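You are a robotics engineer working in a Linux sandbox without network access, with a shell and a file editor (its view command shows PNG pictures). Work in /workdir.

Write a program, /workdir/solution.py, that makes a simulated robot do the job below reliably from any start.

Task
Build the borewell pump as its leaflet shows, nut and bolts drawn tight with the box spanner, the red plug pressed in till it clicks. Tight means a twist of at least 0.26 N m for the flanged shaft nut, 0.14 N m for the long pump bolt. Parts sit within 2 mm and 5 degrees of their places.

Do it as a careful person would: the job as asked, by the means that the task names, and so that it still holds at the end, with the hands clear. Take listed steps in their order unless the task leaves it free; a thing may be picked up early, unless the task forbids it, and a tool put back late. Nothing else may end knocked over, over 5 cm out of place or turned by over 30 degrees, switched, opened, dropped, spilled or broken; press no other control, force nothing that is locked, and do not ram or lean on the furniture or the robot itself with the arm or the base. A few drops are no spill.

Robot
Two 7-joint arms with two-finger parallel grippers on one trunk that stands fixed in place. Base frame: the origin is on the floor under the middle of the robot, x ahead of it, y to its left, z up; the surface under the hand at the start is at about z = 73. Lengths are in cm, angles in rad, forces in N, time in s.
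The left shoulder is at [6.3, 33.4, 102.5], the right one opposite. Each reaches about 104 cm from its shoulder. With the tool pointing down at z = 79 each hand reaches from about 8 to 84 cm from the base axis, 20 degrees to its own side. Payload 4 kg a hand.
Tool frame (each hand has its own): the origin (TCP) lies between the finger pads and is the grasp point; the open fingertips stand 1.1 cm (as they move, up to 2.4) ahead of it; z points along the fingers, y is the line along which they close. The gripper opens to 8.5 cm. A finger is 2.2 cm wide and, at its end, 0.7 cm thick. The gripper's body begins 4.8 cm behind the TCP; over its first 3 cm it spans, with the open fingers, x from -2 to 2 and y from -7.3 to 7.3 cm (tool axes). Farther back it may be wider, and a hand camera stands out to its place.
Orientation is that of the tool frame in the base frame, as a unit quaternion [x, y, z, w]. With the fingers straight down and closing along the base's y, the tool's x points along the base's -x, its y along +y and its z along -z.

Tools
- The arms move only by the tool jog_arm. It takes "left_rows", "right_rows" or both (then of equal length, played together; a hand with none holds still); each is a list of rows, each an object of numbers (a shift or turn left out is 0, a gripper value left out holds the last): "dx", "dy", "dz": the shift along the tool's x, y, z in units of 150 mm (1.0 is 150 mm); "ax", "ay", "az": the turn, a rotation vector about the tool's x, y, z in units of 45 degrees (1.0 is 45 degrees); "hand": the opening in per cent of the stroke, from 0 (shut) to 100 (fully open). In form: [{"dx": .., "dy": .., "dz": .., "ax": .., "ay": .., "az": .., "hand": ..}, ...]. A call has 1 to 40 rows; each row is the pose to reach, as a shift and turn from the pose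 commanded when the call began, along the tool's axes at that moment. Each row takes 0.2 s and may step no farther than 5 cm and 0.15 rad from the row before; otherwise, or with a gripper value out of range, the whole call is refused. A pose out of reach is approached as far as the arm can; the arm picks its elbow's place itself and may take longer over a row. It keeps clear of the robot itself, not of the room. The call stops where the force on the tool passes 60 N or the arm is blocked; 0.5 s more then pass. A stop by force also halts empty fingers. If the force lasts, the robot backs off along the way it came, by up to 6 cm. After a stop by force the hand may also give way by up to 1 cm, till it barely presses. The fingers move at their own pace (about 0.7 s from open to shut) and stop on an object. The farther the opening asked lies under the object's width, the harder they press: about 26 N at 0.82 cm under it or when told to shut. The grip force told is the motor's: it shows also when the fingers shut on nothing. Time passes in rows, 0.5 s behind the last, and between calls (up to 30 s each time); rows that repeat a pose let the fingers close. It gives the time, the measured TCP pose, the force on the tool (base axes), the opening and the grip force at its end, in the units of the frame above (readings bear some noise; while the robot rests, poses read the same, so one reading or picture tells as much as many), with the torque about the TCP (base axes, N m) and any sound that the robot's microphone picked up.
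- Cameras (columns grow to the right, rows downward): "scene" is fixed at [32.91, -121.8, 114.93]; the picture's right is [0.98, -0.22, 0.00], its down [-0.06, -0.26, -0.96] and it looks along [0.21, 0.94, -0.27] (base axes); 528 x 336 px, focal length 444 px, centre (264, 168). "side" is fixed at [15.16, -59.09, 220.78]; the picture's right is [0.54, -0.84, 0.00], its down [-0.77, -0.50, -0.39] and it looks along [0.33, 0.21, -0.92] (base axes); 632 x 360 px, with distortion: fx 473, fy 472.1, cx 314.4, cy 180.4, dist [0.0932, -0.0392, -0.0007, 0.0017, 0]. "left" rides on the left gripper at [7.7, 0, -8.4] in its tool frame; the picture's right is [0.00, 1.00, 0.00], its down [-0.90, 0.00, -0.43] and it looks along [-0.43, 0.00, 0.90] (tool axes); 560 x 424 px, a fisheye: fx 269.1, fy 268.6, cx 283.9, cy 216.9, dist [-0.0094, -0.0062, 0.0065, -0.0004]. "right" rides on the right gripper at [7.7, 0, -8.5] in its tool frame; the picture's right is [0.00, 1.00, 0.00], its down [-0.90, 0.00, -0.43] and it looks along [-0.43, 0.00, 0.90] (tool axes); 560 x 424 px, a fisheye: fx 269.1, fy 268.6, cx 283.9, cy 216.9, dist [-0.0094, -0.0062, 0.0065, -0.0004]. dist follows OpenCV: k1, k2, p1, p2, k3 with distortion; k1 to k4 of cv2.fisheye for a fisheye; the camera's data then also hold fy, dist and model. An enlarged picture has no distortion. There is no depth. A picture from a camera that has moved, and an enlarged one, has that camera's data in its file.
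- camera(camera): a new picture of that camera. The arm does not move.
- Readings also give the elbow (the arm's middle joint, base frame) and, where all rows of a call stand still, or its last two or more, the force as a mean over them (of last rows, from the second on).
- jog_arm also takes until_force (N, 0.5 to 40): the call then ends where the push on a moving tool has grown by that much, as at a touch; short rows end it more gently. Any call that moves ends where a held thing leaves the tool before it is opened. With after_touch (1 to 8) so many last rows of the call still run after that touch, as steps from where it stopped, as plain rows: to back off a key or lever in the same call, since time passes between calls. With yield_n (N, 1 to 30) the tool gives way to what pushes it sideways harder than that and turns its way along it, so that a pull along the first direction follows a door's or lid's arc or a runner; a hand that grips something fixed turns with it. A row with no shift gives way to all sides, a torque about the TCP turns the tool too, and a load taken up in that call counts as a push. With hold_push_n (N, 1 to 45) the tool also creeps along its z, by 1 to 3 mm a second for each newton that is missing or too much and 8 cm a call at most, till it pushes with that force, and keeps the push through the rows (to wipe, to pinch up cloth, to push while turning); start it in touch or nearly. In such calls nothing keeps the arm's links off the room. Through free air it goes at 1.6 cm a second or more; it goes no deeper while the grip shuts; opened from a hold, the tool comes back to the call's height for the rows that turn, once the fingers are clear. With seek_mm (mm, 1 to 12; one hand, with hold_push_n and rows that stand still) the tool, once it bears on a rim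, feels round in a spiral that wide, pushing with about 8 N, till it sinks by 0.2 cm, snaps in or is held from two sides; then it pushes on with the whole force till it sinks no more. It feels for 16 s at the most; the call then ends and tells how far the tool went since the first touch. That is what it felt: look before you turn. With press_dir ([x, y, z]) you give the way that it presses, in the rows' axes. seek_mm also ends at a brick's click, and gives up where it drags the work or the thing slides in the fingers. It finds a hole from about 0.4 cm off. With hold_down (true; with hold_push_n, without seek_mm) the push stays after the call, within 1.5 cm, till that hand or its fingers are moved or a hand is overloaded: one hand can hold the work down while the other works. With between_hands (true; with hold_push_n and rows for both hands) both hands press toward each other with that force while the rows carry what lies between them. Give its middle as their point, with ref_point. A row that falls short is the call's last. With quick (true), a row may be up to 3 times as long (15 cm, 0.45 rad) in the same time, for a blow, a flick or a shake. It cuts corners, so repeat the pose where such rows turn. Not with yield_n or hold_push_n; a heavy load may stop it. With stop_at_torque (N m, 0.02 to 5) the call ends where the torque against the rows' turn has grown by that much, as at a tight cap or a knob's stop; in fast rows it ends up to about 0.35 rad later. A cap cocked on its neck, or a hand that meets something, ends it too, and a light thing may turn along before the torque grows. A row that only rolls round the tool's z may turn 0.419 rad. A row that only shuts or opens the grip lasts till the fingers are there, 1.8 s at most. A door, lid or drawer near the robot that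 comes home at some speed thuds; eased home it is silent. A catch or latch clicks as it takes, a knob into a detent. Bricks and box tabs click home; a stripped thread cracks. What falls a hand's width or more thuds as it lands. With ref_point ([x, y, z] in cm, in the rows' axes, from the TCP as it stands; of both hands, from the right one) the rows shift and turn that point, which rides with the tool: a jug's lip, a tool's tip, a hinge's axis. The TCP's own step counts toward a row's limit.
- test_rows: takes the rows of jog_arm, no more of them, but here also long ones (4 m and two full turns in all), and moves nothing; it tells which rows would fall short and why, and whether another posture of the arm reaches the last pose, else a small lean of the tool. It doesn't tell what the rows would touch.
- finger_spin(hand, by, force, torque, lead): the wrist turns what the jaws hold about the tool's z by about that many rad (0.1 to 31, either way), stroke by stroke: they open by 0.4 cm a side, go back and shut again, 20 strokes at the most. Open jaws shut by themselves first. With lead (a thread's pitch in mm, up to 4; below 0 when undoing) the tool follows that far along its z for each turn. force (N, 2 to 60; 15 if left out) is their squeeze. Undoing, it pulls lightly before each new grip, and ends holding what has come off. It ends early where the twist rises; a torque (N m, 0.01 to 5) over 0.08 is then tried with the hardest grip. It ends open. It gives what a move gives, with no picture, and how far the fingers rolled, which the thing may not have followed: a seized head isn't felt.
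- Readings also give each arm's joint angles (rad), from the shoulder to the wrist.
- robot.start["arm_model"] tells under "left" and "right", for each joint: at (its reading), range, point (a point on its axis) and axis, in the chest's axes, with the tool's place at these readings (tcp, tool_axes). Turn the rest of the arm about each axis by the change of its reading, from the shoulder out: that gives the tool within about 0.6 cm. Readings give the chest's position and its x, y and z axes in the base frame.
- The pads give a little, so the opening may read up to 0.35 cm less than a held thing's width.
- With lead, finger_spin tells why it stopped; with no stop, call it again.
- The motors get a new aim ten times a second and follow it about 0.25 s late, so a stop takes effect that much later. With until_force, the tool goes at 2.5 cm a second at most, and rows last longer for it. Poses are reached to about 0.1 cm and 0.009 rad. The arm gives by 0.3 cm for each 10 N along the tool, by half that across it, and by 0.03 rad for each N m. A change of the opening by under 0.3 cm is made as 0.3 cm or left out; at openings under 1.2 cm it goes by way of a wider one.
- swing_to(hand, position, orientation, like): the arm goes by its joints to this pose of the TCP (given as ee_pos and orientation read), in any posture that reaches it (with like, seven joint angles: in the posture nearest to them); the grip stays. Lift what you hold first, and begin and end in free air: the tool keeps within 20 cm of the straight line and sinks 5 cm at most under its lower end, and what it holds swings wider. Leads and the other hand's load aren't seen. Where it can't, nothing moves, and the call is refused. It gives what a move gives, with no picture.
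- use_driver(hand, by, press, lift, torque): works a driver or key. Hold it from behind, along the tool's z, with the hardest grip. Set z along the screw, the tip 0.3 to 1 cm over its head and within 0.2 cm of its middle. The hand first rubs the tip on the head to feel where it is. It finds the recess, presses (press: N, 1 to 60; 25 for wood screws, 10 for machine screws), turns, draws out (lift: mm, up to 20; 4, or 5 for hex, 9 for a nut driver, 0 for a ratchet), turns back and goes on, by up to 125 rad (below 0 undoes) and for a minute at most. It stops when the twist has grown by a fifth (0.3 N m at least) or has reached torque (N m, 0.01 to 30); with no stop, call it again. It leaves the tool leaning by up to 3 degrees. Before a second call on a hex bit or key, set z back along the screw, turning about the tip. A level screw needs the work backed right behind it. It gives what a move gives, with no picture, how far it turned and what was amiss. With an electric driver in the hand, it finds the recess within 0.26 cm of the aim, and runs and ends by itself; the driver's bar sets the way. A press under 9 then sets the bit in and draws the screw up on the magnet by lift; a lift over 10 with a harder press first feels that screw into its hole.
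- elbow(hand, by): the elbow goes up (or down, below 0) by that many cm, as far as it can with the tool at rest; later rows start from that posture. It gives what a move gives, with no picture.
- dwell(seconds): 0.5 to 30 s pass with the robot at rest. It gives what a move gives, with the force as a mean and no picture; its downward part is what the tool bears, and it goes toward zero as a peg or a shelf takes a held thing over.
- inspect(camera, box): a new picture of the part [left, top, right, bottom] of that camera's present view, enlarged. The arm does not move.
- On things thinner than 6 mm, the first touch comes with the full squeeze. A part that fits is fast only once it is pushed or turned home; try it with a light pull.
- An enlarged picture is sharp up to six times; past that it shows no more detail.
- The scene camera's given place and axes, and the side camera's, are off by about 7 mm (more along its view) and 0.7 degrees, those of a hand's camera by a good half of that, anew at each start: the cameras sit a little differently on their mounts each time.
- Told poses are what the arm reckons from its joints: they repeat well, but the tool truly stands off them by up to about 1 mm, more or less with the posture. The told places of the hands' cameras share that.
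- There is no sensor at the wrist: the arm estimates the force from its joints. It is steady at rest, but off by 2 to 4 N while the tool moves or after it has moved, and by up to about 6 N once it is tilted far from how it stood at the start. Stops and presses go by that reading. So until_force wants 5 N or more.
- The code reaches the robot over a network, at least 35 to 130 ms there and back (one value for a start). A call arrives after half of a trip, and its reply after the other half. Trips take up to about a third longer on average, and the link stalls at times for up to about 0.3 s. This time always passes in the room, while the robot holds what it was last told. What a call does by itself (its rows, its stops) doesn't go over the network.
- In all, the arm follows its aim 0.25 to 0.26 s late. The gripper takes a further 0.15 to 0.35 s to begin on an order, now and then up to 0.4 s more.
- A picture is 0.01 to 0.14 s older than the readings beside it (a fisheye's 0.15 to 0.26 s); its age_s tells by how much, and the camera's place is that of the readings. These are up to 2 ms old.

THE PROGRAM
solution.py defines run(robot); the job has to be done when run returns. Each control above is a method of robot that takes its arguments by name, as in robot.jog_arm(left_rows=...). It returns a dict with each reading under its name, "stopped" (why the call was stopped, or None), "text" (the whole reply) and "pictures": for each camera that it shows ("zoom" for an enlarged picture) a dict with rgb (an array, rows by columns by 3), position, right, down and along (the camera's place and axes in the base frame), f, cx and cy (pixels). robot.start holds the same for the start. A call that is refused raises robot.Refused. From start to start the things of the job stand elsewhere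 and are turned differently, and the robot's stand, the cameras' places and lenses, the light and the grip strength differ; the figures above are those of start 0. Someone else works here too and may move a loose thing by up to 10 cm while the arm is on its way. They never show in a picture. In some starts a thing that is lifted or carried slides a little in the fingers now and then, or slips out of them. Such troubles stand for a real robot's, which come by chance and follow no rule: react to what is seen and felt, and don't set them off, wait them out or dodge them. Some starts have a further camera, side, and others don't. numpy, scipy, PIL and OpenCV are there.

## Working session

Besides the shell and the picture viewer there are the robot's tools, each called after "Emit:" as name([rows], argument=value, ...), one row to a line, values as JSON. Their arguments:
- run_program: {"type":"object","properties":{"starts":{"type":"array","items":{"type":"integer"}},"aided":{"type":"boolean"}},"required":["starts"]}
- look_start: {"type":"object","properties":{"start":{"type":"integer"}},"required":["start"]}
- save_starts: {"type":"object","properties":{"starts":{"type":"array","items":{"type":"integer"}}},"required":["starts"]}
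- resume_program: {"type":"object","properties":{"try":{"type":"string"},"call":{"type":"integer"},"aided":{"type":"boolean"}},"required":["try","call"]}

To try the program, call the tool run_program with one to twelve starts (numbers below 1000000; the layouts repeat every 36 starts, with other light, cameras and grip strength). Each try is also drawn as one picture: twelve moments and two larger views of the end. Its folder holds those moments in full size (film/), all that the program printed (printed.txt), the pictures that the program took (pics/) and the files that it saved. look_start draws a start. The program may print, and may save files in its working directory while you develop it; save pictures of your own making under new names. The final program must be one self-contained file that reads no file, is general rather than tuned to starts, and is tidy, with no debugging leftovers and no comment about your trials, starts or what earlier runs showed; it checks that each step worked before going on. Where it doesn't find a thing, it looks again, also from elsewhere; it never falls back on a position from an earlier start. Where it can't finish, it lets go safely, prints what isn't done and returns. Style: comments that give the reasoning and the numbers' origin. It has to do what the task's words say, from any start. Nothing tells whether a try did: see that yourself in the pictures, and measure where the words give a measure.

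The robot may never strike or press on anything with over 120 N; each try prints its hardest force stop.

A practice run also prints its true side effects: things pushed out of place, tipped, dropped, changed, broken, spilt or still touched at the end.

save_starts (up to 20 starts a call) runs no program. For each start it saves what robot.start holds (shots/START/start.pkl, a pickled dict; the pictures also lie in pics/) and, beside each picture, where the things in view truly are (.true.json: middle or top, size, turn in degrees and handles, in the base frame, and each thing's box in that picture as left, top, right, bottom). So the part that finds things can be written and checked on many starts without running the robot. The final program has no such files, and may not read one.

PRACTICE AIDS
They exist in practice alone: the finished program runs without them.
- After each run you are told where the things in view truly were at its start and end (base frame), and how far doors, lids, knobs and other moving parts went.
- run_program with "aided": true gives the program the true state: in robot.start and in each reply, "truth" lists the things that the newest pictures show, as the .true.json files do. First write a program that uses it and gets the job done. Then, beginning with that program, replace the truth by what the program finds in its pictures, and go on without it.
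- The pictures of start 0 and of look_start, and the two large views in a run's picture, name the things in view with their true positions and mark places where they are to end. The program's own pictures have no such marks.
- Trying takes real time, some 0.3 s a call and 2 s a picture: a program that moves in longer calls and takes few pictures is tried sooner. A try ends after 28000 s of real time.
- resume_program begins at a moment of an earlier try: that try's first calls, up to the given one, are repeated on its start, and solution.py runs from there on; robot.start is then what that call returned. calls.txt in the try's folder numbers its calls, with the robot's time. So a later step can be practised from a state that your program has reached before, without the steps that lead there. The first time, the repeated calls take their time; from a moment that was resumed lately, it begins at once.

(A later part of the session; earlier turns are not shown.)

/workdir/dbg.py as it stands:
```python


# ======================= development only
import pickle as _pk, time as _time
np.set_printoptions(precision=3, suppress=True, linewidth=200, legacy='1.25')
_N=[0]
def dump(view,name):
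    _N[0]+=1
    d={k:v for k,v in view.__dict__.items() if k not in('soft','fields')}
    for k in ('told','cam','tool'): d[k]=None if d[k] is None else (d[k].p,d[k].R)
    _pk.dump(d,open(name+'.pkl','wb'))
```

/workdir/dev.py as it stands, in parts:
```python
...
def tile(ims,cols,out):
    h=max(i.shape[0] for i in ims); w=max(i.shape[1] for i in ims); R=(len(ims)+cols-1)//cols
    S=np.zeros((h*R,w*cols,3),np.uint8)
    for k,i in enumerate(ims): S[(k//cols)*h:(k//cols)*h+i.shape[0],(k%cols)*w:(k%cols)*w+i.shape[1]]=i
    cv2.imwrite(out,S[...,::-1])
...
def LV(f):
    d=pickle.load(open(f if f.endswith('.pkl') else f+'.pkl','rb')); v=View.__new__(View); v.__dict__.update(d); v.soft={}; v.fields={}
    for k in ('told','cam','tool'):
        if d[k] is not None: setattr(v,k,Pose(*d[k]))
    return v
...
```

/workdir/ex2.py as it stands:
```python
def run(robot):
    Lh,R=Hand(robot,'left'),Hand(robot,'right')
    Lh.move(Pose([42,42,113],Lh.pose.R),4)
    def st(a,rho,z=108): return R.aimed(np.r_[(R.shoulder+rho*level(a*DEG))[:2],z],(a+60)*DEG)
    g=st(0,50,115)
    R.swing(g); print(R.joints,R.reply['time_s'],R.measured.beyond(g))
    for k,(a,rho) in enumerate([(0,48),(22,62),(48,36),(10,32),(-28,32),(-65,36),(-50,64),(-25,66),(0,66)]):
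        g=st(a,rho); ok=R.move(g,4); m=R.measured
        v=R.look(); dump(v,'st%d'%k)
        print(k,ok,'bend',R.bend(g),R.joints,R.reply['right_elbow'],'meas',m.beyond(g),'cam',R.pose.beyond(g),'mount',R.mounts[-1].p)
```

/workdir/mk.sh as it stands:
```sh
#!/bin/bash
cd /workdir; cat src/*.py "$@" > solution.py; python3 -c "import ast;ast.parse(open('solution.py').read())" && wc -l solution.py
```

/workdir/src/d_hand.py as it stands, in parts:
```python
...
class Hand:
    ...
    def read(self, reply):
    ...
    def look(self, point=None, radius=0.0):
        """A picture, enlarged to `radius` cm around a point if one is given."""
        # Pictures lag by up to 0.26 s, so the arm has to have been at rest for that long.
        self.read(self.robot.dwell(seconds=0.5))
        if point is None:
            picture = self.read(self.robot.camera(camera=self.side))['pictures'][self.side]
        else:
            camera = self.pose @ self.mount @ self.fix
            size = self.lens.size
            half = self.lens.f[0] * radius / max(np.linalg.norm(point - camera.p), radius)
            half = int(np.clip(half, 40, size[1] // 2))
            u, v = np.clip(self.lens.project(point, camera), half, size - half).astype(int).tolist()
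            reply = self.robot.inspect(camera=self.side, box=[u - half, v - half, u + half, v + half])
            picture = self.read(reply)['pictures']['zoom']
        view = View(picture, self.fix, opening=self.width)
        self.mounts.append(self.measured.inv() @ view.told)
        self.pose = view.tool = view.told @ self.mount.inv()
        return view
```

Emit:
run_program(starts=[0,1,2,3,4,5,6,7,8,9,10,11])

```text
start 0: the program crashed; ended at 18 s after 6 calls; force stops 0; side effects: none; picture: runs/008_start0/film.png
truly, at the start (base frame, cm): fibre thrust washer middle [63.7, -3.8, 74.7], turned -90.0 degrees; black stage impeller middle [40.2, -0.5, 74.0], turned -94.0 degrees; cream diffuser bowl middle [57.6, -49.4, 74.2], turned 7.0 degrees; black stage impeller middle [38.3, -24.7, 74.0], turned 118.0 degrees; cream diffuser bowl middle [39.7, -43.2, 74.2], turned 95.0 degrees; black stage impeller middle [42.0, -15.7, 74.0], turned 62.0 degrees; cream diffuser bowl middle [49.1, -42.6, 74.2], turned 105.0 degrees; black stage impeller middle [47.3, -4.3, 74.0], turned -80.0 degrees; cream diffuser bowl middle [74.3, -61.6, 74.2], turned 61.0 degrees; bronze shaft sleeve middle [79.2, 6.7, 73.6], turned 149.0 degrees; grey valve body middle [70.8, -27.1, 74.9], turned 45.0 degrees; blue valve poppet middle [53.1, 9.6, 74.3], turned 50.0 degrees; brass discharge head middle [67.9, -44.1, 75.1], turned 58.0 degrees; flanged shaft nut middle [63.7, -8.5, 74.7], turned -90.0 degrees; long pump bolt middle [71.8, 4.5, 81.7], turned -90.0 degrees; long pump bolt middle [72.2, 0.4, 81.7], turned -90.0 degrees
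truly, at the end (base frame, cm): fibre thrust washer middle [63.7, -3.8, 74.7], turned -90.0 degrees; black stage impeller middle [40.2, -0.5, 74.0], turned -94.0 degrees; cream diffuser bowl middle [57.6, -49.4, 74.2], turned 7.0 degrees; black stage impeller middle [38.3, -24.7, 74.0], turned 118.0 degrees; cream diffuser bowl middle [39.7, -43.2, 74.2], turned 95.0 degrees; black stage impeller middle [42.0, -15.7, 74.0], turned 62.0 degrees; cream diffuser bowl middle [49.1, -42.6, 74.2], turned 105.0 degrees; black stage impeller middle [47.3, -4.3, 74.0], turned -80.0 degrees; cream diffuser bowl middle [74.3, -61.6, 74.2], turned 61.0 degrees; bronze shaft sleeve middle [79.2, 6.7, 73.6], turned 149.0 degrees; grey valve body middle [70.8, -27.1, 74.9], turned 45.0 degrees; blue valve poppet middle [53.1, 9.6, 74.3], turned 50.0 degrees; brass discharge head middle [67.9, -44.1, 75.1], turned 58.0 degrees; flanged shaft nut middle [63.7, -8.5, 74.7], turned -90.0 degrees; long pump bolt middle [71.8, 4.5, 81.7], turned -90.0 degrees; long pump bolt middle [72.2, 0.4, 81.7], turned -90.0 degrees
[-1.005  0.553 -1.07   1.531  0.094  1.114  1.073] 15.8 [-0.027 -0.025 -0.    -0.001  0.004  0.004]
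Traceback (most recent call last):
  File "solution.py", line 619, in run
    v=R.look(); dump(v,'st%d'%k)
  File "solution.py", line 587, in look
    picture = self.read(self.robot.camera(camera=self.side))['pictures'][self.side]
              ~~~~~~~~~^^^^^^^^^^^^^^^^^^^^^^^^^^^^^^^^^^^^^
  File "solution.py", line 500, in read
    self.measured = Pose(own('ee_pos'), Rotation.from_quat(own('orientation')).as_matrix())
                         ~~~^^^^^^^^^^
  File "solution.py", line 498, in own
    return np.array(reply[f'{self.side}_{key}'], float)
                    ~~~~~^^^^^^^^^^^^^^^^^^^^^^
KeyError: 'right_ee_pos'

start 1: the program crashed; ended at 24 s after 6 calls; force stops 0; side effects: none; picture: runs/008_start1/film.png
truly, at the start (base frame, cm): fibre thrust washer middle [63.7, -3.8, 74.7], turned -90.0 degrees; black stage impeller middle [62.4, 17.0, 74.0], turned -159.0 degrees; cream diffuser bowl middle [27.4, -40.9, 74.2], turned 4.0 degrees; black stage impeller middle [43.0, -9.8, 74.0], turned -70.0 degrees; cream diffuser bowl middle [48.9, -43.2, 74.2], turned 106.0 degrees; black stage impeller middle [76.7, 13.9, 74.0], turned 173.0 degrees; cream diffuser bowl middle [49.9, -59.3, 74.2], turned 94.0 degrees; black stage impeller middle [71.7, -16.7, 74.0], turned -166.0 degrees; cream diffuser bowl middle [36.2, -22.0, 74.2], turned 8.0 degrees; bronze shaft sleeve middle [51.9, -6.9, 73.6], turned 97.0 degrees; grey valve body middle [64.0, -52.4, 74.9], turned 87.0 degrees; blue valve poppet middle [64.4, 7.4, 74.3], turned -5.0 degrees; brass discharge head middle [80.3, -55.9, 75.1], turned -167.0 degrees; flanged shaft nut middle [63.7, -8.5, 74.7], turned -90.0 degrees; long pump bolt middle [71.8, 4.5, 81.7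], turned -90.0 degrees; long pump bolt middle [72.2, 0.4, 81.7], turned -90.0 degrees
truly, at the end (base frame, cm): fibre thrust washer middle [63.7, -3.8, 74.7], turned -90.0 degrees; black stage impeller middle [62.4, 17.0, 74.0], turned -159.0 degrees; cream diffuser bowl middle [27.4, -40.9, 74.2], turned 4.0 degrees; black stage impeller middle [43.0, -9.8, 74.0], turned -70.0 degrees; cream diffuser bowl middle [48.9, -43.2, 74.2], turned 106.0 degrees; black stage impeller middle [76.7, 13.9, 74.0], turned 173.0 degrees; cream diffuser bowl middle [49.9, -59.3, 74.2], turned 94.0 degrees; black stage impeller middle [71.7, -16.7, 74.0], turned -166.0 degrees; cream diffuser bowl middle [36.2, -22.0, 74.2], turned 8.0 degrees; bronze shaft sleeve middle [51.9, -6.9, 73.6], turned 97.0 degrees; grey valve body middle [64.0, -52.4, 74.9], turned 87.0 degrees; blue valve poppet middle [64.4, 7.4, 74.3], turned -5.0 degrees; brass discharge head middle [80.3, -55.9, 75.1], turned -167.0 degrees; flanged shaft nut middle [63.7, -8.5, 74.7], turned -90.0 degrees; long pump bolt middle [71.8, 4.5, 81.7], turned -90.0 degrees; long pump bolt middle [72.2, 0.4, 81.7], turned -90.0 degrees
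[-0.983  0.56  -1.051  1.51   0.096  1.117  1.07 ] 21.9 [ 0.029  0.007 -0.028 -0.002  0.002 -0.001]
Traceback (most recent call last):
  File "solution.py", line 619, in run
    v=R.look(); dump(v,'st%d'%k)
  File "solution.py", line 587, in look
    picture = self.read(self.robot.camera(camera=self.side))['pictures'][self.side]
              ~~~~~~~~~^^^^^^^^^^^^^^^^^^^^^^^^^^^^^^^^^^^^^
  File "solution.py", line 500, in read
    self.measured = Pose(own('ee_pos'), Rotation.from_quat(own('orientation')).as_matrix())
                         ~~~^^^^^^^^^^
  File "solution.py", line 498, in own
    return np.array(reply[f'{self.side}_{key}'], float)
                    ~~~~~^^^^^^^^^^^^^^^^^^^^^^
KeyError: 'right_ee_pos'

start 2: the program crashed; ended at 18 s after 6 calls; force stops 0; side effects: none; picture: runs/008_start2/film.png
truly, at the start (base frame, cm): fibre thrust washer middle [63.7, -3.8, 74.7], turned -90.0 degrees; black stage impeller middle [57.6, 9.5, 74.0], turned 60.0 degrees; cream diffuser bowl middle [42.5, -41.7, 74.2], turned 17.0 degrees; black stage impeller middle [40.9, -12.5, 74.0], turned -172.0 degrees; cream diffuser bowl middle [39.6, -59.2, 74.2], turned 112.0 degrees; black stage impeller middle [71.8, -21.4, 74.0], turned 130.0 degrees; cream diffuser bowl middle [47.4, -22.6, 74.2], turned -100.0 degrees; black stage impeller middle [49.6, -9.5, 74.0], turned -99.0 degrees; cream diffuser bowl middle [64.0, -37.4, 74.2], turned 87.0 degrees; bronze shaft sleeve middle [89.0, 3.1, 73.6], turned 133.0 degrees; grey valve body middle [53.6, -39.9, 74.9], turned 72.0 degrees; blue valve poppet middle [47.0, 13.7, 74.3], turned 34.0 degrees; brass discharge head middle [47.9, -70.6, 75.1], turned -33.0 degrees; flanged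 shaft nut middle [63.7, -8.5, 74.7], turned -90.0 degrees; long pump bolt middle [71.8, 4.5, 81.7], turned -90.0 degrees; long pump bolt middle [72.2, 0.4, 81.7], turned -90.0 degrees
truly, at the end (base frame, cm): fibre thrust washer middle [63.7, -3.8, 74.7], turned -90.0 degrees; black stage impeller middle [57.6, 9.5, 74.0], turned 60.0 degrees; cream diffuser bowl middle [42.5, -41.7, 74.2], turned 17.0 degrees; black stage impeller middle [40.9, -12.5, 74.0], turned -172.0 degrees; cream diffuser bowl middle [39.6, -59.2, 74.2], turned 112.0 degrees; black stage impeller middle [71.8, -21.4, 74.0], turned 130.0 degrees; cream diffuser bowl middle [47.4, -22.6, 74.2], turned -100.0 degrees; black stage impeller middle [49.6, -9.5, 74.0], turned -99.0 degrees; cream diffuser bowl middle [64.0, -37.4, 74.2], turned 87.0 degrees; bronze shaft sleeve middle [89.0, 3.1, 73.6], turned 133.0 degrees; grey valve body middle [53.6, -39.9, 74.9], turned 72.0 degrees; blue valve poppet middle [47.0, 13.7, 74.3], turned 34.0 degrees; brass discharge head middle [47.9, -70.6, 75.1], turned -33.0 degrees; flanged shaft nut middle [63.7, -8.5, 74.7], turned -90.0 degrees; long pump bolt middle [71.8, 4.5, 81.7], turned -90.0 degrees; long pump bolt middle [72.2, 0.4, 81.7], turned -90.0 degrees
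[-1.005  0.55  -1.068  1.534  0.091  1.108  1.072] 15.7 [-0.023 -0.029 -0.009 -0.001  0.002 -0.004]
Traceback (most recent call last):
  File "solution.py", line 619, in run
    v=R.look(); dump(v,'st%d'%k)
  File "solution.py", line 587, in look
    picture = self.read(self.robot.camera(camera=self.side))['pictures'][self.side]
              ~~~~~~~~~^^^^^^^^^^^^^^^^^^^^^^^^^^^^^^^^^^^^^
  File "solution.py", line 500, in read
    self.measured = Pose(own('ee_pos'), Rotation.from_quat(own('orientation')).as_matrix())
                         ~~~^^^^^^^^^^
  File "solution.py", line 498, in own
    return np.array(reply[f'{self.side}_{key}'], float)
                    ~~~~~^^^^^^^^^^^^^^^^^^^^^^
KeyError: 'right_ee_pos'

start 3: the program crashed; ended at 21 s after 6 calls; force stops 0; side effects: none; picture: runs/008_start3/film.png
truly, at the start (base frame, cm): fibre thrust washer middle [63.7, -8.8, 74.7], turned -90.0 degrees; black stage impeller middle [39.5, -33.9, 74.0], turned -161.0 degrees; cream diffuser bowl middle [33.8, -52.5, 74.2], turned 55.0 degrees; black stage impeller middle [45.3, 8.7, 74.0], turned -5.0 degrees; cream diffuser bowl middle [62.9, -46.7, 74.2], turned -102.0 degrees; black stage impeller middle [48.0, -25.2, 74.0], turned -23.0 degrees; cream diffuser bowl middle [42.9, -42.7, 74.2], turned -33.0 degrees; black stage impeller middle [53.3, -5.1, 74.0], turned 174.0 degrees; cream diffuser bowl middle [47.1, -65.3, 74.2], turned -49.0 degrees; bronze shaft sleeve middle [52.2, -15.2, 73.6], turned -99.0 degrees; grey valve body middle [70.0, -35.0, 74.9], turned -175.0 degrees; blue valve poppet middle [70.8, -24.1, 74.3], turned -152.0 degrees; brass discharge head middle [62.3, -72.6, 75.1], turned -27.0 degrees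; flanged shaft nut middle [63.7, -13.5, 74.7], turned -90.0 degrees; long pump bolt middle [71.8, -0.5, 81.7], turned -90.0 degrees; long pump bolt middle [72.2, -4.6, 81.7], turned -90.0 degrees
truly, at the end (base frame, cm): fibre thrust washer middle [63.7, -8.8, 74.7], turned -90.0 degrees; black stage impeller middle [39.5, -33.9, 74.0], turned -161.0 degrees; cream diffuser bowl middle [33.8, -52.5, 74.2], turned 55.0 degrees; black stage impeller middle [45.3, 8.7, 74.0], turned -5.0 degrees; cream diffuser bowl middle [62.9, -46.7, 74.2], turned -102.0 degrees; black stage impeller middle [48.0, -25.2, 74.0], turned -23.0 degrees; cream diffuser bowl middle [42.9, -42.7, 74.2], turned -33.0 degrees; black stage impeller middle [53.3, -5.1, 74.0], turned 174.0 degrees; cream diffuser bowl middle [47.1, -65.3, 74.2], turned -49.0 degrees; bronze shaft sleeve middle [52.2, -15.2, 73.6], turned -99.0 degrees; grey valve body middle [70.0, -35.0, 74.9], turned -175.0 degrees; blue valve poppet middle [70.8, -24.1, 74.3], turned -152.0 degrees; brass discharge head middle [62.3, -72.6, 75.1], turned -27.0 degrees; flanged shaft nut middle [63.7, -13.5, 74.7], turned -90.0 degrees; long pump bolt middle [71.8, -0.5, 81.7], turned -90.0 degrees; long pump bolt middle [72.2, -4.6, 81.7], turned -90.0 degrees
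[-0.96   0.552 -1.028  1.508  0.082  1.11   1.073] 18.5 [ 0.015 -0.056  0.006 -0.001 -0.003 -0.002]
Traceback (most recent call last):
  File "solution.py", line 619, in run
    v=R.look(); dump(v,'st%d'%k)
  File "solution.py", line 587, in look
    picture = self.read(self.robot.camera(camera=self.side))['pictures'][self.side]
              ~~~~~~~~~^^^^^^^^^^^^^^^^^^^^^^^^^^^^^^^^^^^^^
  File "solution.py", line 500, in read
    self.measured = Pose(own('ee_pos'), Rotation.from_quat(own('orientation')).as_matrix())
                         ~~~^^^^^^^^^^
  File "solution.py", line 498, in own
    return np.array(reply[f'{self.side}_{key}'], float)
                    ~~~~~^^^^^^^^^^^^^^^^^^^^^^
KeyError: 'right_ee_pos'

start 4: the program crashed; ended at 19 s after 6 calls; force stops 0; side effects: none; picture: runs/008_start4/film.png
truly, at the start (base frame, cm): fibre thrust washer middle [68.7, -8.8, 74.7], turned -90.0 degrees; black stage impeller middle [67.0, 3.2, 74.0], turned 8.0 degrees; cream diffuser bowl middle [47.4, -57.8, 74.2], turned 60.0 degrees; black stage impeller middle [58.7, 11.5, 74.0], turned 17.0 degrees; cream diffuser bowl middle [46.2, -74.6, 74.2], turned -132.0 degrees; black stage impeller middle [72.8, -40.4, 74.0], turned 0.0 degrees; cream diffuser bowl middle [44.2, -36.1, 74.2], turned 10.0 degrees; black stage impeller middle [51.3, -28.0, 74.0], turned 104.0 degrees; cream diffuser bowl middle [83.8, -61.2, 74.2], turned 82.0 degrees; bronze shaft sleeve middle [71.2, -20.0, 73.6], turned 14.0 degrees; grey valve body middle [51.2, -45.3, 74.9], turned -166.0 degrees; blue valve poppet middle [57.1, 1.0, 74.3], turned 69.0 degrees; brass discharge head middle [68.7, -61.7, 75.1], turned 88.0 degrees; flanged shaft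 nut middle [68.7, -13.5, 74.7], turned -90.0 degrees; long pump bolt middle [76.8, -0.5, 81.7], turned -90.0 degrees; long pump bolt middle [77.2, -4.6, 81.7], turned -90.0 degrees
truly, at the end (base frame, cm): fibre thrust washer middle [68.7, -8.8, 74.7], turned -90.0 degrees; black stage impeller middle [67.0, 3.2, 74.0], turned 8.0 degrees; cream diffuser bowl middle [47.4, -57.8, 74.2], turned 60.0 degrees; black stage impeller middle [58.7, 11.5, 74.0], turned 17.0 degrees; cream diffuser bowl middle [46.2, -74.6, 74.2], turned -132.0 degrees; black stage impeller middle [72.8, -40.4, 74.0], turned 0.0 degrees; cream diffuser bowl middle [44.2, -36.1, 74.2], turned 10.0 degrees; black stage impeller middle [51.3, -28.0, 74.0], turned 104.0 degrees; cream diffuser bowl middle [83.8, -61.2, 74.2], turned 82.0 degrees; bronze shaft sleeve middle [71.2, -20.0, 73.6], turned 14.0 degrees; grey valve body middle [51.2, -45.3, 74.9], turned -166.0 degrees; blue valve poppet middle [57.1, 1.0, 74.3], turned 69.0 degrees; brass discharge head middle [68.7, -61.7, 75.1], turned 88.0 degrees; flanged shaft nut middle [68.7, -13.5, 74.7], turned -90.0 degrees; long pump bolt middle [76.8, -0.5, 81.7], turned -90.0 degrees; long pump bolt middle [77.2, -4.6, 81.7], turned -90.0 degrees
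[-1.007  0.548 -1.065  1.536  0.087  1.107  1.077] 16.3 [-0.007 -0.003  0.028 -0.001  0.    -0.002]
Traceback (most recent call last):
  File "solution.py", line 619, in run
    v=R.look(); dump(v,'st%d'%k)
  File "solution.py", line 587, in look
    picture = self.read(self.robot.camera(camera=self.side))['pictures'][self.side]
              ~~~~~~~~~^^^^^^^^^^^^^^^^^^^^^^^^^^^^^^^^^^^^^
  File "solution.py", line 500, in read
    self.measured = Pose(own('ee_pos'), Rotation.from_quat(own('orientation')).as_matrix())
                         ~~~^^^^^^^^^^
  File "solution.py", line 498, in own
    return np.array(reply[f'{self.side}_{key}'], float)
                    ~~~~~^^^^^^^^^^^^^^^^^^^^^^
KeyError: 'right_ee_pos'

start 5: the program crashed; ended at 24 s after 6 calls; force stops 0; side effects: none; picture: runs/008_start5/film.png
truly, at the start (base frame, cm): fibre thrust washer middle [63.7, -3.8, 74.7], turned -90.0 degrees; black stage impeller middle [50.6, -35.6, 74.0], turned 2.0 degrees; cream diffuser bowl middle [52.7, -6.8, 74.2], turned -50.0 degrees; black stage impeller middle [37.9, -24.9, 74.0], turned -93.0 degrees; cream diffuser bowl middle [32.4, -52.3, 74.2], turned -169.0 degrees; black stage impeller middle [73.4, -27.2, 74.0], turned 81.0 degrees; cream diffuser bowl middle [69.0, -15.8, 74.2], turned -98.0 degrees; black stage impeller middle [68.7, 14.0, 74.0], turned -31.0 degrees; cream diffuser bowl middle [52.5, -42.8, 74.2], turned 4.0 degrees; bronze shaft sleeve middle [56.9, 7.9, 73.6], turned 0.0 degrees; grey valve body middle [65.7, -33.3, 74.9], turned -176.0 degrees; blue valve poppet middle [54.5, 18.4, 74.3], turned -108.0 degrees; brass discharge head middle [77.0, -55.0, 75.1], turned 7.0 degrees; flanged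 shaft nut middle [63.9, -9.8, 74.4], turned -86.0 degrees; long pump bolt middle [71.8, 4.5, 81.7], turned -90.0 degrees; long pump bolt middle [72.2, 0.4, 81.7], turned -90.0 degrees
truly, at the end (base frame, cm): fibre thrust washer middle [63.7, -3.8, 74.7], turned -90.0 degrees; black stage impeller middle [50.6, -35.6, 74.0], turned 2.0 degrees; cream diffuser bowl middle [52.7, -6.8, 74.2], turned -50.0 degrees; black stage impeller middle [37.9, -24.9, 74.0], turned -93.0 degrees; cream diffuser bowl middle [32.4, -52.3, 74.2], turned -169.0 degrees; black stage impeller middle [73.4, -27.2, 74.0], turned 81.0 degrees; cream diffuser bowl middle [69.0, -15.8, 74.2], turned -98.0 degrees; black stage impeller middle [68.7, 14.0, 74.0], turned -31.0 degrees; cream diffuser bowl middle [52.5, -42.8, 74.2], turned 4.0 degrees; bronze shaft sleeve middle [56.9, 7.9, 73.6], turned 0.0 degrees; grey valve body middle [65.7, -33.3, 74.9], turned -176.0 degrees; blue valve poppet middle [54.5, 18.4, 74.3], turned -108.0 degrees; brass discharge head middle [77.0, -55.0, 75.1], turned 7.0 degrees; flanged shaft nut middle [63.9, -9.8, 74.4], turned -86.0 degrees; long pump bolt middle [71.8, 4.5, 81.7], turned -90.0 degrees; long pump bolt middle [72.2, 0.4, 81.7], turned -90.0 degrees
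[-0.969  0.559 -1.03   1.503  0.082  1.121  1.086] 22.1 [ 0.051  0.005 -0.059  0.     0.005  0.004]
Traceback (most recent call last):
  File "solution.py", line 619, in run
    v=R.look(); dump(v,'st%d'%k)
  File "solution.py", line 587, in look
    picture = self.read(self.robot.camera(camera=self.side))['pictures'][self.side]
              ~~~~~~~~~^^^^^^^^^^^^^^^^^^^^^^^^^^^^^^^^^^^^^
  File "solution.py", line 500, in read
    self.measured = Pose(own('ee_pos'), Rotation.from_quat(own('orientation')).as_matrix())
                         ~~~^^^^^^^^^^
  File "solution.py", line 498, in own
    return np.array(reply[f'{self.side}_{key}'], float)
                    ~~~~~^^^^^^^^^^^^^^^^^^^^^^
KeyError: 'right_ee_pos'

start 6: the program crashed; ended at 25 s after 6 calls; force stops 0; side effects: none; picture: runs/008_start6/film.png
truly, at the start (base frame, cm): fibre thrust washer middle [63.7, -3.8, 74.7], turned -90.0 degrees; black stage impeller middle [27.8, 7.5, 74.0], turned -58.0 degrees; cream diffuser bowl middle [41.7, -53.5, 74.2], turned -93.0 degrees; black stage impeller middle [44.0, 9.3, 74.0], turned -111.0 degrees; cream diffuser bowl middle [45.1, -31.6, 74.2], turned -76.0 degrees; black stage impeller middle [48.8, -13.5, 74.0], turned 147.0 degrees; cream diffuser bowl middle [55.0, -45.7, 74.2], turned -165.0 degrees; black stage impeller middle [73.5, -20.7, 74.0], turned -113.0 degrees; cream diffuser bowl middle [65.4, -47.8, 74.2], turned 53.0 degrees; bronze shaft sleeve middle [53.8, 1.9, 73.6], turned 59.0 degrees; grey valve body middle [30.2, -35.6, 74.9], turned -3.0 degrees; blue valve poppet middle [62.4, 13.8, 74.3], turned -52.0 degrees; brass discharge head middle [69.1, -62.8, 75.1], turned -118.0 degrees; flanged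 shaft nut middle [63.7, -8.5, 74.7], turned -90.0 degrees; long pump bolt middle [71.8, 4.5, 81.7], turned -90.0 degrees; long pump bolt middle [72.2, 0.4, 81.7], turned -90.0 degrees
truly, at the end (base frame, cm): fibre thrust washer middle [63.7, -3.8, 74.7], turned -90.0 degrees; black stage impeller middle [27.8, 7.5, 74.0], turned -58.0 degrees; cream diffuser bowl middle [41.7, -53.5, 74.2], turned -93.0 degrees; black stage impeller middle [44.0, 9.3, 74.0], turned -111.0 degrees; cream diffuser bowl middle [45.1, -31.6, 74.2], turned -76.0 degrees; black stage impeller middle [48.8, -13.5, 74.0], turned 147.0 degrees; cream diffuser bowl middle [55.0, -45.7, 74.2], turned -165.0 degrees; black stage impeller middle [73.5, -20.7, 74.0], turned -113.0 degrees; cream diffuser bowl middle [65.4, -47.8, 74.2], turned 53.0 degrees; bronze shaft sleeve middle [53.8, 1.9, 73.6], turned 59.0 degrees; grey valve body middle [30.2, -35.6, 74.9], turned -3.0 degrees; blue valve poppet middle [62.4, 13.8, 74.3], turned -52.0 degrees; brass discharge head middle [69.1, -62.8, 75.1], turned -118.0 degrees; flanged shaft nut middle [63.7, -8.5, 74.7], turned -90.0 degrees; long pump bolt middle [71.8, 4.5, 81.7], turned -90.0 degrees; long pump bolt middle [72.2, 0.4, 81.7], turned -90.0 degrees
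[-0.967  0.555 -1.035  1.506  0.089  1.115  1.07 ] 22.9 [ 0.011  0.019 -0.02  -0.003  0.001 -0.004]
Traceback (most recent call last):
  File "solution.py", line 619, in run
    v=R.look(); dump(v,'st%d'%k)
  File "solution.py", line 587, in look
    picture = self.read(self.robot.camera(camera=self.side))['pictures'][self.side]
              ~~~~~~~~~^^^^^^^^^^^^^^^^^^^^^^^^^^^^^^^^^^^^^
  File "solution.py", line 500, in read
    self.measured = Pose(own('ee_pos'), Rotation.from_quat(own('orientation')).as_matrix())
                         ~~~^^^^^^^^^^
  File "solution.py", line 498, in own
    return np.array(reply[f'{self.side}_{key}'], float)
                    ~~~~~^^^^^^^^^^^^^^^^^^^^^^
KeyError: 'right_ee_pos'

start 7: the program crashed; ended at 25 s after 6 calls; force stops 0; side effects: none; picture: runs/008_start7/film.png
truly, at the start (base frame, cm): fibre thrust washer middle [63.7, -3.8, 74.7], turned -90.0 degrees; black stage impeller middle [64.7, 12.1, 74.0], turned 105.0 degrees; cream diffuser bowl middle [60.8, -40.7, 74.2], turned -102.0 degrees; black stage impeller middle [66.9, -17.1, 74.0], turned 158.0 degrees; cream diffuser bowl middle [70.9, -27.1, 74.2], turned 176.0 degrees; black stage impeller middle [51.8, -38.5, 74.0], turned 42.0 degrees; cream diffuser bowl middle [69.4, -40.6, 74.2], turned -176.0 degrees; black stage impeller middle [41.2, -29.0, 74.0], turned -38.0 degrees; cream diffuser bowl middle [51.0, -62.2, 74.2], turned 0.0 degrees; bronze shaft sleeve middle [46.5, -4.6, 73.6], turned 11.0 degrees; grey valve body middle [73.4, -61.7, 74.9], turned -15.0 degrees; blue valve poppet middle [41.8, 3.2, 74.3], turned 63.0 degrees; brass discharge head middle [49.5, -49.7, 75.1], turned -76.0 degrees; flanged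 shaft nut middle [63.6, -8.4, 74.7], turned -95.0 degrees; long pump bolt middle [71.8, 4.5, 81.7], turned -90.0 degrees; long pump bolt middle [72.2, 0.4, 81.7], turned -90.0 degrees
truly, at the end (base frame, cm): fibre thrust washer middle [63.7, -3.8, 74.7], turned -90.0 degrees; black stage impeller middle [64.7, 12.1, 74.0], turned 105.0 degrees; cream diffuser bowl middle [60.8, -40.7, 74.2], turned -102.0 degrees; black stage impeller middle [66.9, -17.1, 74.0], turned 158.0 degrees; cream diffuser bowl middle [70.9, -27.1, 74.2], turned 176.0 degrees; black stage impeller middle [51.8, -38.5, 74.0], turned 42.0 degrees; cream diffuser bowl middle [69.4, -40.6, 74.2], turned -176.0 degrees; black stage impeller middle [41.2, -29.0, 74.0], turned -38.0 degrees; cream diffuser bowl middle [51.0, -62.2, 74.2], turned 0.0 degrees; bronze shaft sleeve middle [46.5, -4.6, 73.6], turned 11.0 degrees; grey valve body middle [73.4, -61.7, 74.9], turned -15.0 degrees; blue valve poppet middle [41.8, 3.2, 74.3], turned 63.0 degrees; brass discharge head middle [49.5, -49.7, 75.1], turned -76.0 degrees; flanged shaft nut middle [63.6, -8.4, 74.7], turned -95.0 degrees; long pump bolt middle [71.8, 4.5, 81.7], turned -90.0 degrees; long pump bolt middle [72.2, 0.4, 81.7], turned -90.0 degrees
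[-0.976  0.555 -1.037  1.497  0.082  1.131  1.08 ] 22.6 [ 0.017 -0.003 -0.001  0.001  0.005 -0.   ]
Traceback (most recent call last):
  File "solution.py", line 619, in run
    v=R.look(); dump(v,'st%d'%k)
  File "solution.py", line 587, in look
    picture = self.read(self.robot.camera(camera=self.side))['pictures'][self.side]
              ~~~~~~~~~^^^^^^^^^^^^^^^^^^^^^^^^^^^^^^^^^^^^^
  File "solution.py", line 500, in read
    self.measured = Pose(own('ee_pos'), Rotation.from_quat(own('orientation')).as_matrix())
                         ~~~^^^^^^^^^^
  File "solution.py", line 498, in own
    return np.array(reply[f'{self.side}_{key}'], float)
                    ~~~~~^^^^^^^^^^^^^^^^^^^^^^
KeyError: 'right_ee_pos'

start 8: the program crashed; ended at 18 s after 6 calls; force stops 0; side effects: none; picture: runs/008_start8/film.png
truly, at the start (base frame, cm): fibre thrust washer middle [63.7, -3.8, 74.7], turned -90.0 degrees; black stage impeller middle [63.7, 14.0, 74.0], turned -69.0 degrees; cream diffuser bowl middle [46.0, -34.0, 74.2], turned -108.0 degrees; black stage impeller middle [37.8, -10.1, 74.0], turned -110.0 degrees; cream diffuser bowl middle [40.4, -56.4, 74.2], turned -66.0 degrees; black stage impeller middle [55.1, -39.7, 74.0], turned 100.0 degrees; cream diffuser bowl middle [51.7, -10.2, 74.2], turned -86.0 degrees; black stage impeller middle [66.1, -17.2, 74.0], turned -82.0 degrees; cream diffuser bowl middle [49.5, -53.8, 74.2], turned -170.0 degrees; bronze shaft sleeve middle [40.7, 11.3, 73.6], turned 83.0 degrees; grey valve body middle [43.2, -66.6, 74.9], turned 78.0 degrees; blue valve poppet middle [84.2, -0.4, 74.3], turned 173.0 degrees; brass discharge head middle [67.6, -47.9, 75.1], turned 27.0 degrees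; flanged shaft nut middle [63.7, -8.5, 74.7], turned -90.0 degrees; long pump bolt middle [71.8, 4.5, 81.7], turned -90.0 degrees; long pump bolt middle [72.2, 0.4, 81.7], turned -90.0 degrees
truly, at the end (base frame, cm): fibre thrust washer middle [63.7, -3.8, 74.7], turned -90.0 degrees; black stage impeller middle [63.7, 14.0, 74.0], turned -69.0 degrees; cream diffuser bowl middle [46.0, -34.0, 74.2], turned -108.0 degrees; black stage impeller middle [37.8, -10.1, 74.0], turned -110.0 degrees; cream diffuser bowl middle [40.4, -56.4, 74.2], turned -66.0 degrees; black stage impeller middle [55.1, -39.7, 74.0], turned 100.0 degrees; cream diffuser bowl middle [51.7, -10.2, 74.2], turned -86.0 degrees; black stage impeller middle [66.1, -17.2, 74.0], turned -82.0 degrees; cream diffuser bowl middle [49.5, -53.8, 74.2], turned -170.0 degrees; bronze shaft sleeve middle [40.7, 11.3, 73.6], turned 83.0 degrees; grey valve body middle [43.2, -66.6, 74.9], turned 78.0 degrees; blue valve poppet middle [84.2, -0.4, 74.3], turned 173.0 degrees; brass discharge head middle [67.6, -47.9, 75.1], turned 27.0 degrees; flanged shaft nut middle [63.7, -8.5, 74.7], turned -90.0 degrees; long pump bolt middle [71.8, 4.5, 81.7], turned -90.0 degrees; long pump bolt middle [72.2, 0.4, 81.7], turned -90.0 degrees
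[-1.012  0.559 -1.087  1.532  0.106  1.112  1.058] 15.8 [-0.056 -0.005  0.033 -0.002  0.002 -0.001]
Traceback (most recent call last):
  File "solution.py", line 619, in run
    v=R.look(); dump(v,'st%d'%k)
  File "solution.py", line 587, in look
    picture = self.read(self.robot.camera(camera=self.side))['pictures'][self.side]
              ~~~~~~~~~^^^^^^^^^^^^^^^^^^^^^^^^^^^^^^^^^^^^^
  File "solution.py", line 500, in read
    self.measured = Pose(own('ee_pos'), Rotation.from_quat(own('orientation')).as_matrix())
                         ~~~^^^^^^^^^^
  File "solution.py", line 498, in own
    return np.array(reply[f'{self.side}_{key}'], float)
                    ~~~~~^^^^^^^^^^^^^^^^^^^^^^
KeyError: 'right_ee_pos'

start 9: the program crashed; ended at 25 s after 6 calls; force stops 0; side effects: none; picture: runs/008_start9/film.png
truly, at the start (base frame, cm): fibre thrust washer middle [63.7, -3.8, 74.7], turned -90.0 degrees; black stage impeller middle [81.2, -0.1, 74.0], turned 10.0 degrees; cream diffuser bowl middle [41.8, -26.2, 74.2], turned 97.0 degrees; black stage impeller middle [38.8, 7.2, 74.0], turned 37.0 degrees; cream diffuser bowl middle [63.6, -64.1, 74.2], turned 110.0 degrees; black stage impeller middle [65.6, -36.0, 74.0], turned 122.0 degrees; cream diffuser bowl middle [69.2, -20.8, 74.2], turned 101.0 degrees; black stage impeller middle [53.9, 5.9, 74.0], turned -9.0 degrees; cream diffuser bowl middle [46.3, -50.5, 74.2], turned -45.0 degrees; bronze shaft sleeve middle [45.5, 1.2, 73.6], turned 94.0 degrees; grey valve body middle [55.9, -39.7, 74.9], turned 88.0 degrees; blue valve poppet middle [77.5, 10.9, 74.3], turned 61.0 degrees; brass discharge head middle [69.1, -47.4, 75.1], turned -21.0 degrees; flanged shaft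 nut middle [63.7, -8.5, 74.7], turned -90.0 degrees; long pump bolt middle [71.8, 4.5, 81.7], turned -90.0 degrees; long pump bolt middle [72.2, 0.4, 81.7], turned -90.0 degrees
truly, at the end (base frame, cm): fibre thrust washer middle [63.7, -3.8, 74.7], turned -90.0 degrees; black stage impeller middle [81.2, -0.1, 74.0], turned 10.0 degrees; cream diffuser bowl middle [41.8, -26.2, 74.2], turned 97.0 degrees; black stage impeller middle [38.8, 7.2, 74.0], turned 37.0 degrees; cream diffuser bowl middle [63.6, -64.1, 74.2], turned 110.0 degrees; black stage impeller middle [65.6, -36.0, 74.0], turned 122.0 degrees; cream diffuser bowl middle [69.2, -20.8, 74.2], turned 101.0 degrees; black stage impeller middle [53.9, 5.9, 74.0], turned -9.0 degrees; cream diffuser bowl middle [46.3, -50.5, 74.2], turned -45.0 degrees; bronze shaft sleeve middle [45.5, 1.2, 73.6], turned 94.0 degrees; grey valve body middle [55.9, -39.7, 74.9], turned 88.0 degrees; blue valve poppet middle [77.5, 10.9, 74.3], turned 61.0 degrees; brass discharge head middle [69.1, -47.4, 75.1], turned -21.0 degrees; flanged shaft nut middle [63.7, -8.5, 74.7], turned -90.0 degrees; long pump bolt middle [71.8, 4.5, 81.7], turned -90.0 degrees; long pump bolt middle [72.2, 0.4, 81.7], turned -90.0 degrees
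[-0.969  0.56  -1.035  1.503  0.087  1.119  1.073] 22.5 [ 0.021 -0.016 -0.023  0.002  0.004 -0.001]
Traceback (most recent call last):
  File "solution.py", line 619, in run
    v=R.look(); dump(v,'st%d'%k)
  File "solution.py", line 587, in look
    picture = self.read(self.robot.camera(camera=self.side))['pictures'][self.side]
              ~~~~~~~~~^^^^^^^^^^^^^^^^^^^^^^^^^^^^^^^^^^^^^
  File "solution.py", line 500, in read
    self.measured = Pose(own('ee_pos'), Rotation.from_quat(own('orientation')).as_matrix())
                         ~~~^^^^^^^^^^
  File "solution.py", line 498, in own
    return np.array(reply[f'{self.side}_{key}'], float)
                    ~~~~~^^^^^^^^^^^^^^^^^^^^^^
KeyError: 'right_ee_pos'

start 10: the program crashed; ended at 21 s after 6 calls; force stops 0; side effects: none; picture: runs/008_start10/film.png
truly, at the start (base frame, cm): fibre thrust washer middle [63.7, -3.8, 74.7], turned -95.0 degrees; black stage impeller middle [43.8, -7.7, 74.0], turned -24.0 degrees; cream diffuser bowl middle [51.5, -37.3, 74.2], turned -25.0 degrees; black stage impeller middle [50.3, -15.8, 74.0], turned -147.0 degrees; cream diffuser bowl middle [54.0, -53.3, 74.2], turned -98.0 degrees; black stage impeller middle [69.9, -17.3, 74.0], turned 77.0 degrees; cream diffuser bowl middle [61.1, -42.0, 74.2], turned -164.0 degrees; black stage impeller middle [69.1, -28.7, 74.0], turned 4.0 degrees; cream diffuser bowl middle [38.3, -37.8, 74.2], turned -158.0 degrees; bronze shaft sleeve middle [53.6, -9.4, 73.6], turned -41.0 degrees; grey valve body middle [36.1, -23.7, 74.9], turned -64.0 degrees; blue valve poppet middle [63.3, 9.1, 74.3], turned -106.0 degrees; brass discharge head middle [44.4, -65.6, 75.1], turned 72.0 degrees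; flanged shaft nut middle [63.7, -8.5, 74.7], turned -90.0 degrees; long pump bolt middle [71.8, 4.5, 81.7], turned -90.0 degrees; long pump bolt middle [72.2, 0.4, 81.7], turned -90.0 degrees
truly, at the end (base frame, cm): fibre thrust washer middle [63.7, -3.8, 74.7], turned -95.0 degrees; black stage impeller middle [43.8, -7.7, 74.0], turned -24.0 degrees; cream diffuser bowl middle [51.5, -37.3, 74.2], turned -25.0 degrees; black stage impeller middle [50.3, -15.8, 74.0], turned -147.0 degrees; cream diffuser bowl middle [54.0, -53.3, 74.2], turned -98.0 degrees; black stage impeller middle [69.9, -17.3, 74.0], turned 77.0 degrees; cream diffuser bowl middle [61.1, -42.0, 74.2], turned -164.0 degrees; black stage impeller middle [69.1, -28.7, 74.0], turned 4.0 degrees; cream diffuser bowl middle [38.3, -37.8, 74.2], turned -158.0 degrees; bronze shaft sleeve middle [53.6, -9.4, 73.6], turned -41.0 degrees; grey valve body middle [36.1, -23.7, 74.9], turned -64.0 degrees; blue valve poppet middle [63.3, 9.1, 74.3], turned -106.0 degrees; brass discharge head middle [44.4, -65.6, 75.1], turned 72.0 degrees; flanged shaft nut middle [63.7, -8.5, 74.7], turned -90.0 degrees; long pump bolt middle [71.8, 4.5, 81.7], turned -90.0 degrees; long pump bolt middle [72.2, 0.4, 81.7], turned -90.0 degrees
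[-0.953  0.552 -1.025  1.504  0.08   1.115  1.075] 18.9 [-0.011  0.059  0.004 -0.003  0.003  0.003]
Traceback (most recent call last):
  File "solution.py", line 619, in run
    v=R.look(); dump(v,'st%d'%k)
  File "solution.py", line 587, in look
    picture = self.read(self.robot.camera(camera=self.side))['pictures'][self.side]
              ~~~~~~~~~^^^^^^^^^^^^^^^^^^^^^^^^^^^^^^^^^^^^^
  File "solution.py", line 500, in read
    self.measured = Pose(own('ee_pos'), Rotation.from_quat(own('orientation')).as_matrix())
                         ~~~^^^^^^^^^^
  File "solution.py", line 498, in own
    return np.array(reply[f'{self.side}_{key}'], float)
                    ~~~~~^^^^^^^^^^^^^^^^^^^^^^
KeyError: 'right_ee_pos'

start 11: the program crashed; ended at 25 s after 6 calls; force stops 0; side effects: none; picture: runs/008_start11/film.png
truly, at the start (base frame, cm): fibre thrust washer middle [63.7, -3.8, 74.7], turned -90.0 degrees; black stage impeller middle [63.0, 10.7, 74.0], turned -70.0 degrees; cream diffuser bowl middle [58.8, -36.6, 74.2], turned 176.0 degrees; black stage impeller middle [30.8, 1.5, 74.0], turned 109.0 degrees; cream diffuser bowl middle [67.6, -33.9, 74.2], turned 147.0 degrees; black stage impeller middle [31.4, -23.8, 74.0], turned -104.0 degrees; cream diffuser bowl middle [40.3, -47.6, 74.2], turned 71.0 degrees; black stage impeller middle [51.7, -3.7, 74.0], turned 105.0 degrees; cream diffuser bowl middle [54.3, -53.6, 74.2], turned 19.0 degrees; bronze shaft sleeve middle [77.4, 1.2, 73.6], turned -35.0 degrees; grey valve body middle [68.9, -17.0, 74.9], turned 90.0 degrees; blue valve poppet middle [63.0, 18.0, 74.3], turned -8.0 degrees; brass discharge head middle [57.9, -71.0, 75.1], turned -13.0 degrees; flanged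 shaft nut middle [63.7, -8.5, 74.7], turned -90.0 degrees; long pump bolt middle [71.8, 4.5, 81.7], turned -90.0 degrees; long pump bolt middle [72.2, 0.4, 81.7], turned -90.0 degrees
truly, at the end (base frame, cm): fibre thrust washer middle [63.7, -3.8, 74.7], turned -90.0 degrees; black stage impeller middle [63.0, 10.7, 74.0], turned -70.0 degrees; cream diffuser bowl middle [58.8, -36.6, 74.2], turned 176.0 degrees; black stage impeller middle [30.8, 1.5, 74.0], turned 109.0 degrees; cream diffuser bowl middle [67.6, -33.9, 74.2], turned 147.0 degrees; black stage impeller middle [31.4, -23.8, 74.0], turned -104.0 degrees; cream diffuser bowl middle [40.3, -47.6, 74.2], turned 71.0 degrees; black stage impeller middle [51.7, -3.7, 74.0], turned 105.0 degrees; cream diffuser bowl middle [54.3, -53.6, 74.2], turned 19.0 degrees; bronze shaft sleeve middle [77.4, 1.2, 73.6], turned -35.0 degrees; grey valve body middle [68.9, -17.0, 74.9], turned 90.0 degrees; blue valve poppet middle [63.0, 18.0, 74.3], turned -8.0 degrees; brass discharge head middle [57.9, -71.0, 75.1], turned -13.0 degrees; flanged shaft nut middle [63.7, -8.5, 74.7], turned -90.0 degrees; long pump bolt middle [71.8, 4.5, 81.7], turned -90.0 degrees; long pump bolt middle [72.2, 0.4, 81.7], turned -90.0 degrees
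[-0.974  0.557 -1.033  1.504  0.082  1.121  1.087] 22.4 [0.023 0.005 0.015 0.001 0.    0.003]
Traceback (most recent call last):
  File "solution.py", line 619, in run
    v=R.look(); dump(v,'st%d'%k)
  File "solution.py", line 587, in look
    picture = self.read(self.robot.camera(camera=self.side))['pictures'][self.side]
              ~~~~~~~~~^^^^^^^^^^^^^^^^^^^^^^^^^^^^^^^^^^^^^
  File "solution.py", line 500, in read
    self.measured = Pose(own('ee_pos'), Rotation.from_quat(own('orientation')).as_matrix())
                         ~~~^^^^^^^^^^
  File "solution.py", line 498, in own
    return np.array(reply[f'{self.side}_{key}'], float)
                    ~~~~~^^^^^^^^^^^^^^^^^^^^^^
KeyError: 'right_ee_pos'
```

```bash
cd /workdir && python3 - <<'E'
s=open('src/d_hand.py').read()
s=s.replace("self.read(self.robot.camera(camera=self.side))['pictures']","self.robot.camera(camera=self.side)['pictures']")
s=s.replace("self.read(reply)['pictures']['zoom']","reply['pictures']['zoom']")
open('src/d_hand.py','w').write(s)
E
cat >> dbg.py <<'E'
import builtins as _bi
_LOG=open('log.txt','w',buffering=1)
say=_bi.print
def print(*a,**k): _bi.print(*a,file=_LOG)
E
rm -rf runs/008_*; ./mk.sh dbg.py ex2.py
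```

```text
624 solution.py
```

Emit:
run_program(starts=[7])

```text
start 7: the program ran to its end; ended at 55 s after 30 calls; force stops 0; side effects: none; picture: runs/009_start7/film.png
truly, at the start (base frame, cm): fibre thrust washer middle [63.7, -3.8, 74.7], turned -90.0 degrees; black stage impeller middle [64.7, 12.1, 74.0], turned 105.0 degrees; cream diffuser bowl middle [60.8, -40.7, 74.2], turned -102.0 degrees; black stage impeller middle [66.9, -17.1, 74.0], turned 158.0 degrees; cream diffuser bowl middle [70.9, -27.1, 74.2], turned 176.0 degrees; black stage impeller middle [51.8, -38.5, 74.0], turned 42.0 degrees; cream diffuser bowl middle [69.4, -40.6, 74.2], turned -176.0 degrees; black stage impeller middle [41.2, -29.0, 74.0], turned -38.0 degrees; cream diffuser bowl middle [51.0, -62.2, 74.2], turned 0.0 degrees; bronze shaft sleeve middle [46.5, -4.6, 73.6], turned 11.0 degrees; grey valve body middle [73.4, -61.7, 74.9], turned -15.0 degrees; blue valve poppet middle [41.8, 3.2, 74.3], turned 63.0 degrees; brass discharge head middle [49.5, -49.7, 75.1], turned -76.0 degrees; flanged shaft nut middle [63.6, -8.4, 74.7], turned -95.0 degrees; long pump bolt middle [71.8, 4.5, 81.7], turned -90.0 degrees; long pump bolt middle [72.2, 0.4, 81.7], turned -90.0 degrees
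truly, at the end (base frame, cm): fibre thrust washer middle [63.7, -3.8, 74.7], turned -90.0 degrees; black stage impeller middle [64.7, 12.1, 74.0], turned 105.0 degrees; cream diffuser bowl middle [60.8, -40.7, 74.2], turned -102.0 degrees; black stage impeller middle [66.9, -17.1, 74.0], turned 158.0 degrees; cream diffuser bowl middle [70.9, -27.1, 74.2], turned 176.0 degrees; black stage impeller middle [51.8, -38.5, 74.0], turned 42.0 degrees; cream diffuser bowl middle [69.4, -40.6, 74.2], turned -176.0 degrees; black stage impeller middle [41.2, -29.0, 74.0], turned -38.0 degrees; cream diffuser bowl middle [51.0, -62.2, 74.2], turned 0.0 degrees; bronze shaft sleeve middle [46.5, -4.6, 73.6], turned 11.0 degrees; grey valve body middle [73.4, -61.7, 74.9], turned -15.0 degrees; blue valve poppet middle [41.8, 3.2, 74.3], turned 63.0 degrees; brass discharge head middle [49.5, -49.7, 75.1], turned -76.0 degrees; flanged shaft nut middle [63.6, -8.4, 74.7], turned -95.0 degrees; long pump bolt middle [71.8, 4.5, 81.7], turned -90.0 degrees; long pump bolt middle [72.2, 0.4, 81.7], turned -90.0 degrees
```

```bash
cd /workdir && cat runs/009_start7/log.txt; python3 - <<'E'
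from dev import *
tile([LV('runs/009_start7/st%d'%k).rgb for k in range(9)],3,'v/a.png')
E
```

```text
[-0.977  0.557 -1.045  1.499  0.091  1.129  1.075] 22.6 [-0.003  0.047 -0.031 -0.003  0.003  0.001]
0 True bend 1.0094872028609936 [-1.018  0.593 -1.023  1.707  0.112  0.911  1.119] [17.4, -53.11, 137.7] meas [ 0.057 -0.013  0.049  0.001 -0.004  0.002] cam [ 0.026 -0.05   0.062 -0.    -0.004  0.001] mount [ 7.488 -0.008 -8.132]
1 True bend 1.1586805282922177 [-0.316  0.846 -0.93   1.206  0.279  1.124  0.995] [35.4, -43.4, 130.8] meas [ 0.07  -0.081  0.111 -0.002  0.004 -0.005] cam [ 0.061 -0.095  0.085 -0.001  0.004 -0.005] mount [ 7.451 -0.015 -8.109]
2 True bend 0.9835800071436338 [-0.679  0.497 -1.398  2.04   0.094  0.846  1.173] [20.51, -46.1, 139.71] meas [ 0.04   0.004 -0.117  0.003 -0.001  0.   ] cam [ 0.034  0.028 -0.111  0.002 -0.001 -0.   ] mount [ 7.542 -0.005 -8.094]
3 True bend 0.9994783222260356 [-1.529  0.478 -1.525  2.119  0.068  0.857  1.229] [5.59, -51.79, 140.08] meas [ 0.069 -0.065 -0.001  0.001 -0.001  0.004] cam [ 0.022 -0.023  0.008  0.003 -0.     0.004] mount [ 7.485 -0.004 -8.106]
4 True bend 0.9996981136002009 [-2.18   0.48  -1.525  2.122  0.072  0.845  1.211] [-5.71, -47.81, 140.09] meas [ 0.009 -0.021 -0.077  0.002 -0.004  0.005] cam [ 0.01   0.007 -0.078  0.002 -0.004 -0.003] mount [ 7.507  0.018 -8.098]
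5 True bend 0.9839665580196257 [-2.609  0.496 -1.382  2.023  0.096  0.848  1.152] [-11.3, -42.02, 139.8] meas [-0.003 -0.104  0.095  0.003 -0.003  0.002] cam [ 0.025 -0.069  0.087  0.     0.001  0.002] mount [ 7.509  0.007 -8.113]
6 True bend 1.1926446219754867 [-1.529  0.906 -0.965  1.105  0.342  1.171  0.97 ] [6.6, -65.79, 128.81] meas [-0.127 -0.02   0.041 -0.001 -0.003  0.004] cam [-0.116 -0.056  0.016 -0.    -0.002  0.002] mount [ 7.501  0.045 -8.102]
7 True bend 1.2306378555391608 [-1.056  0.951 -0.986  1.018  0.393  1.215  0.948] [22.01, -63.01, 127.31] meas [ 0.107  0.017 -0.072 -0.004  0.    -0.006] cam [ 0.003  0.071 -0.076 -0.002 -0.001 -0.006] mount [ 7.504  0.02  -8.089]
8 True bend 1.230656379397774 [-0.635  0.972 -1.037  1.009  0.436  1.237  0.935] [33.21, -54.09, 126.62] meas [ 0.005  0.023 -0.003  0.002  0.003  0.002] cam [ 0.002  0.009 -0.014  0.003  0.002  0.002] mount [ 7.487  0.01  -8.107]
```

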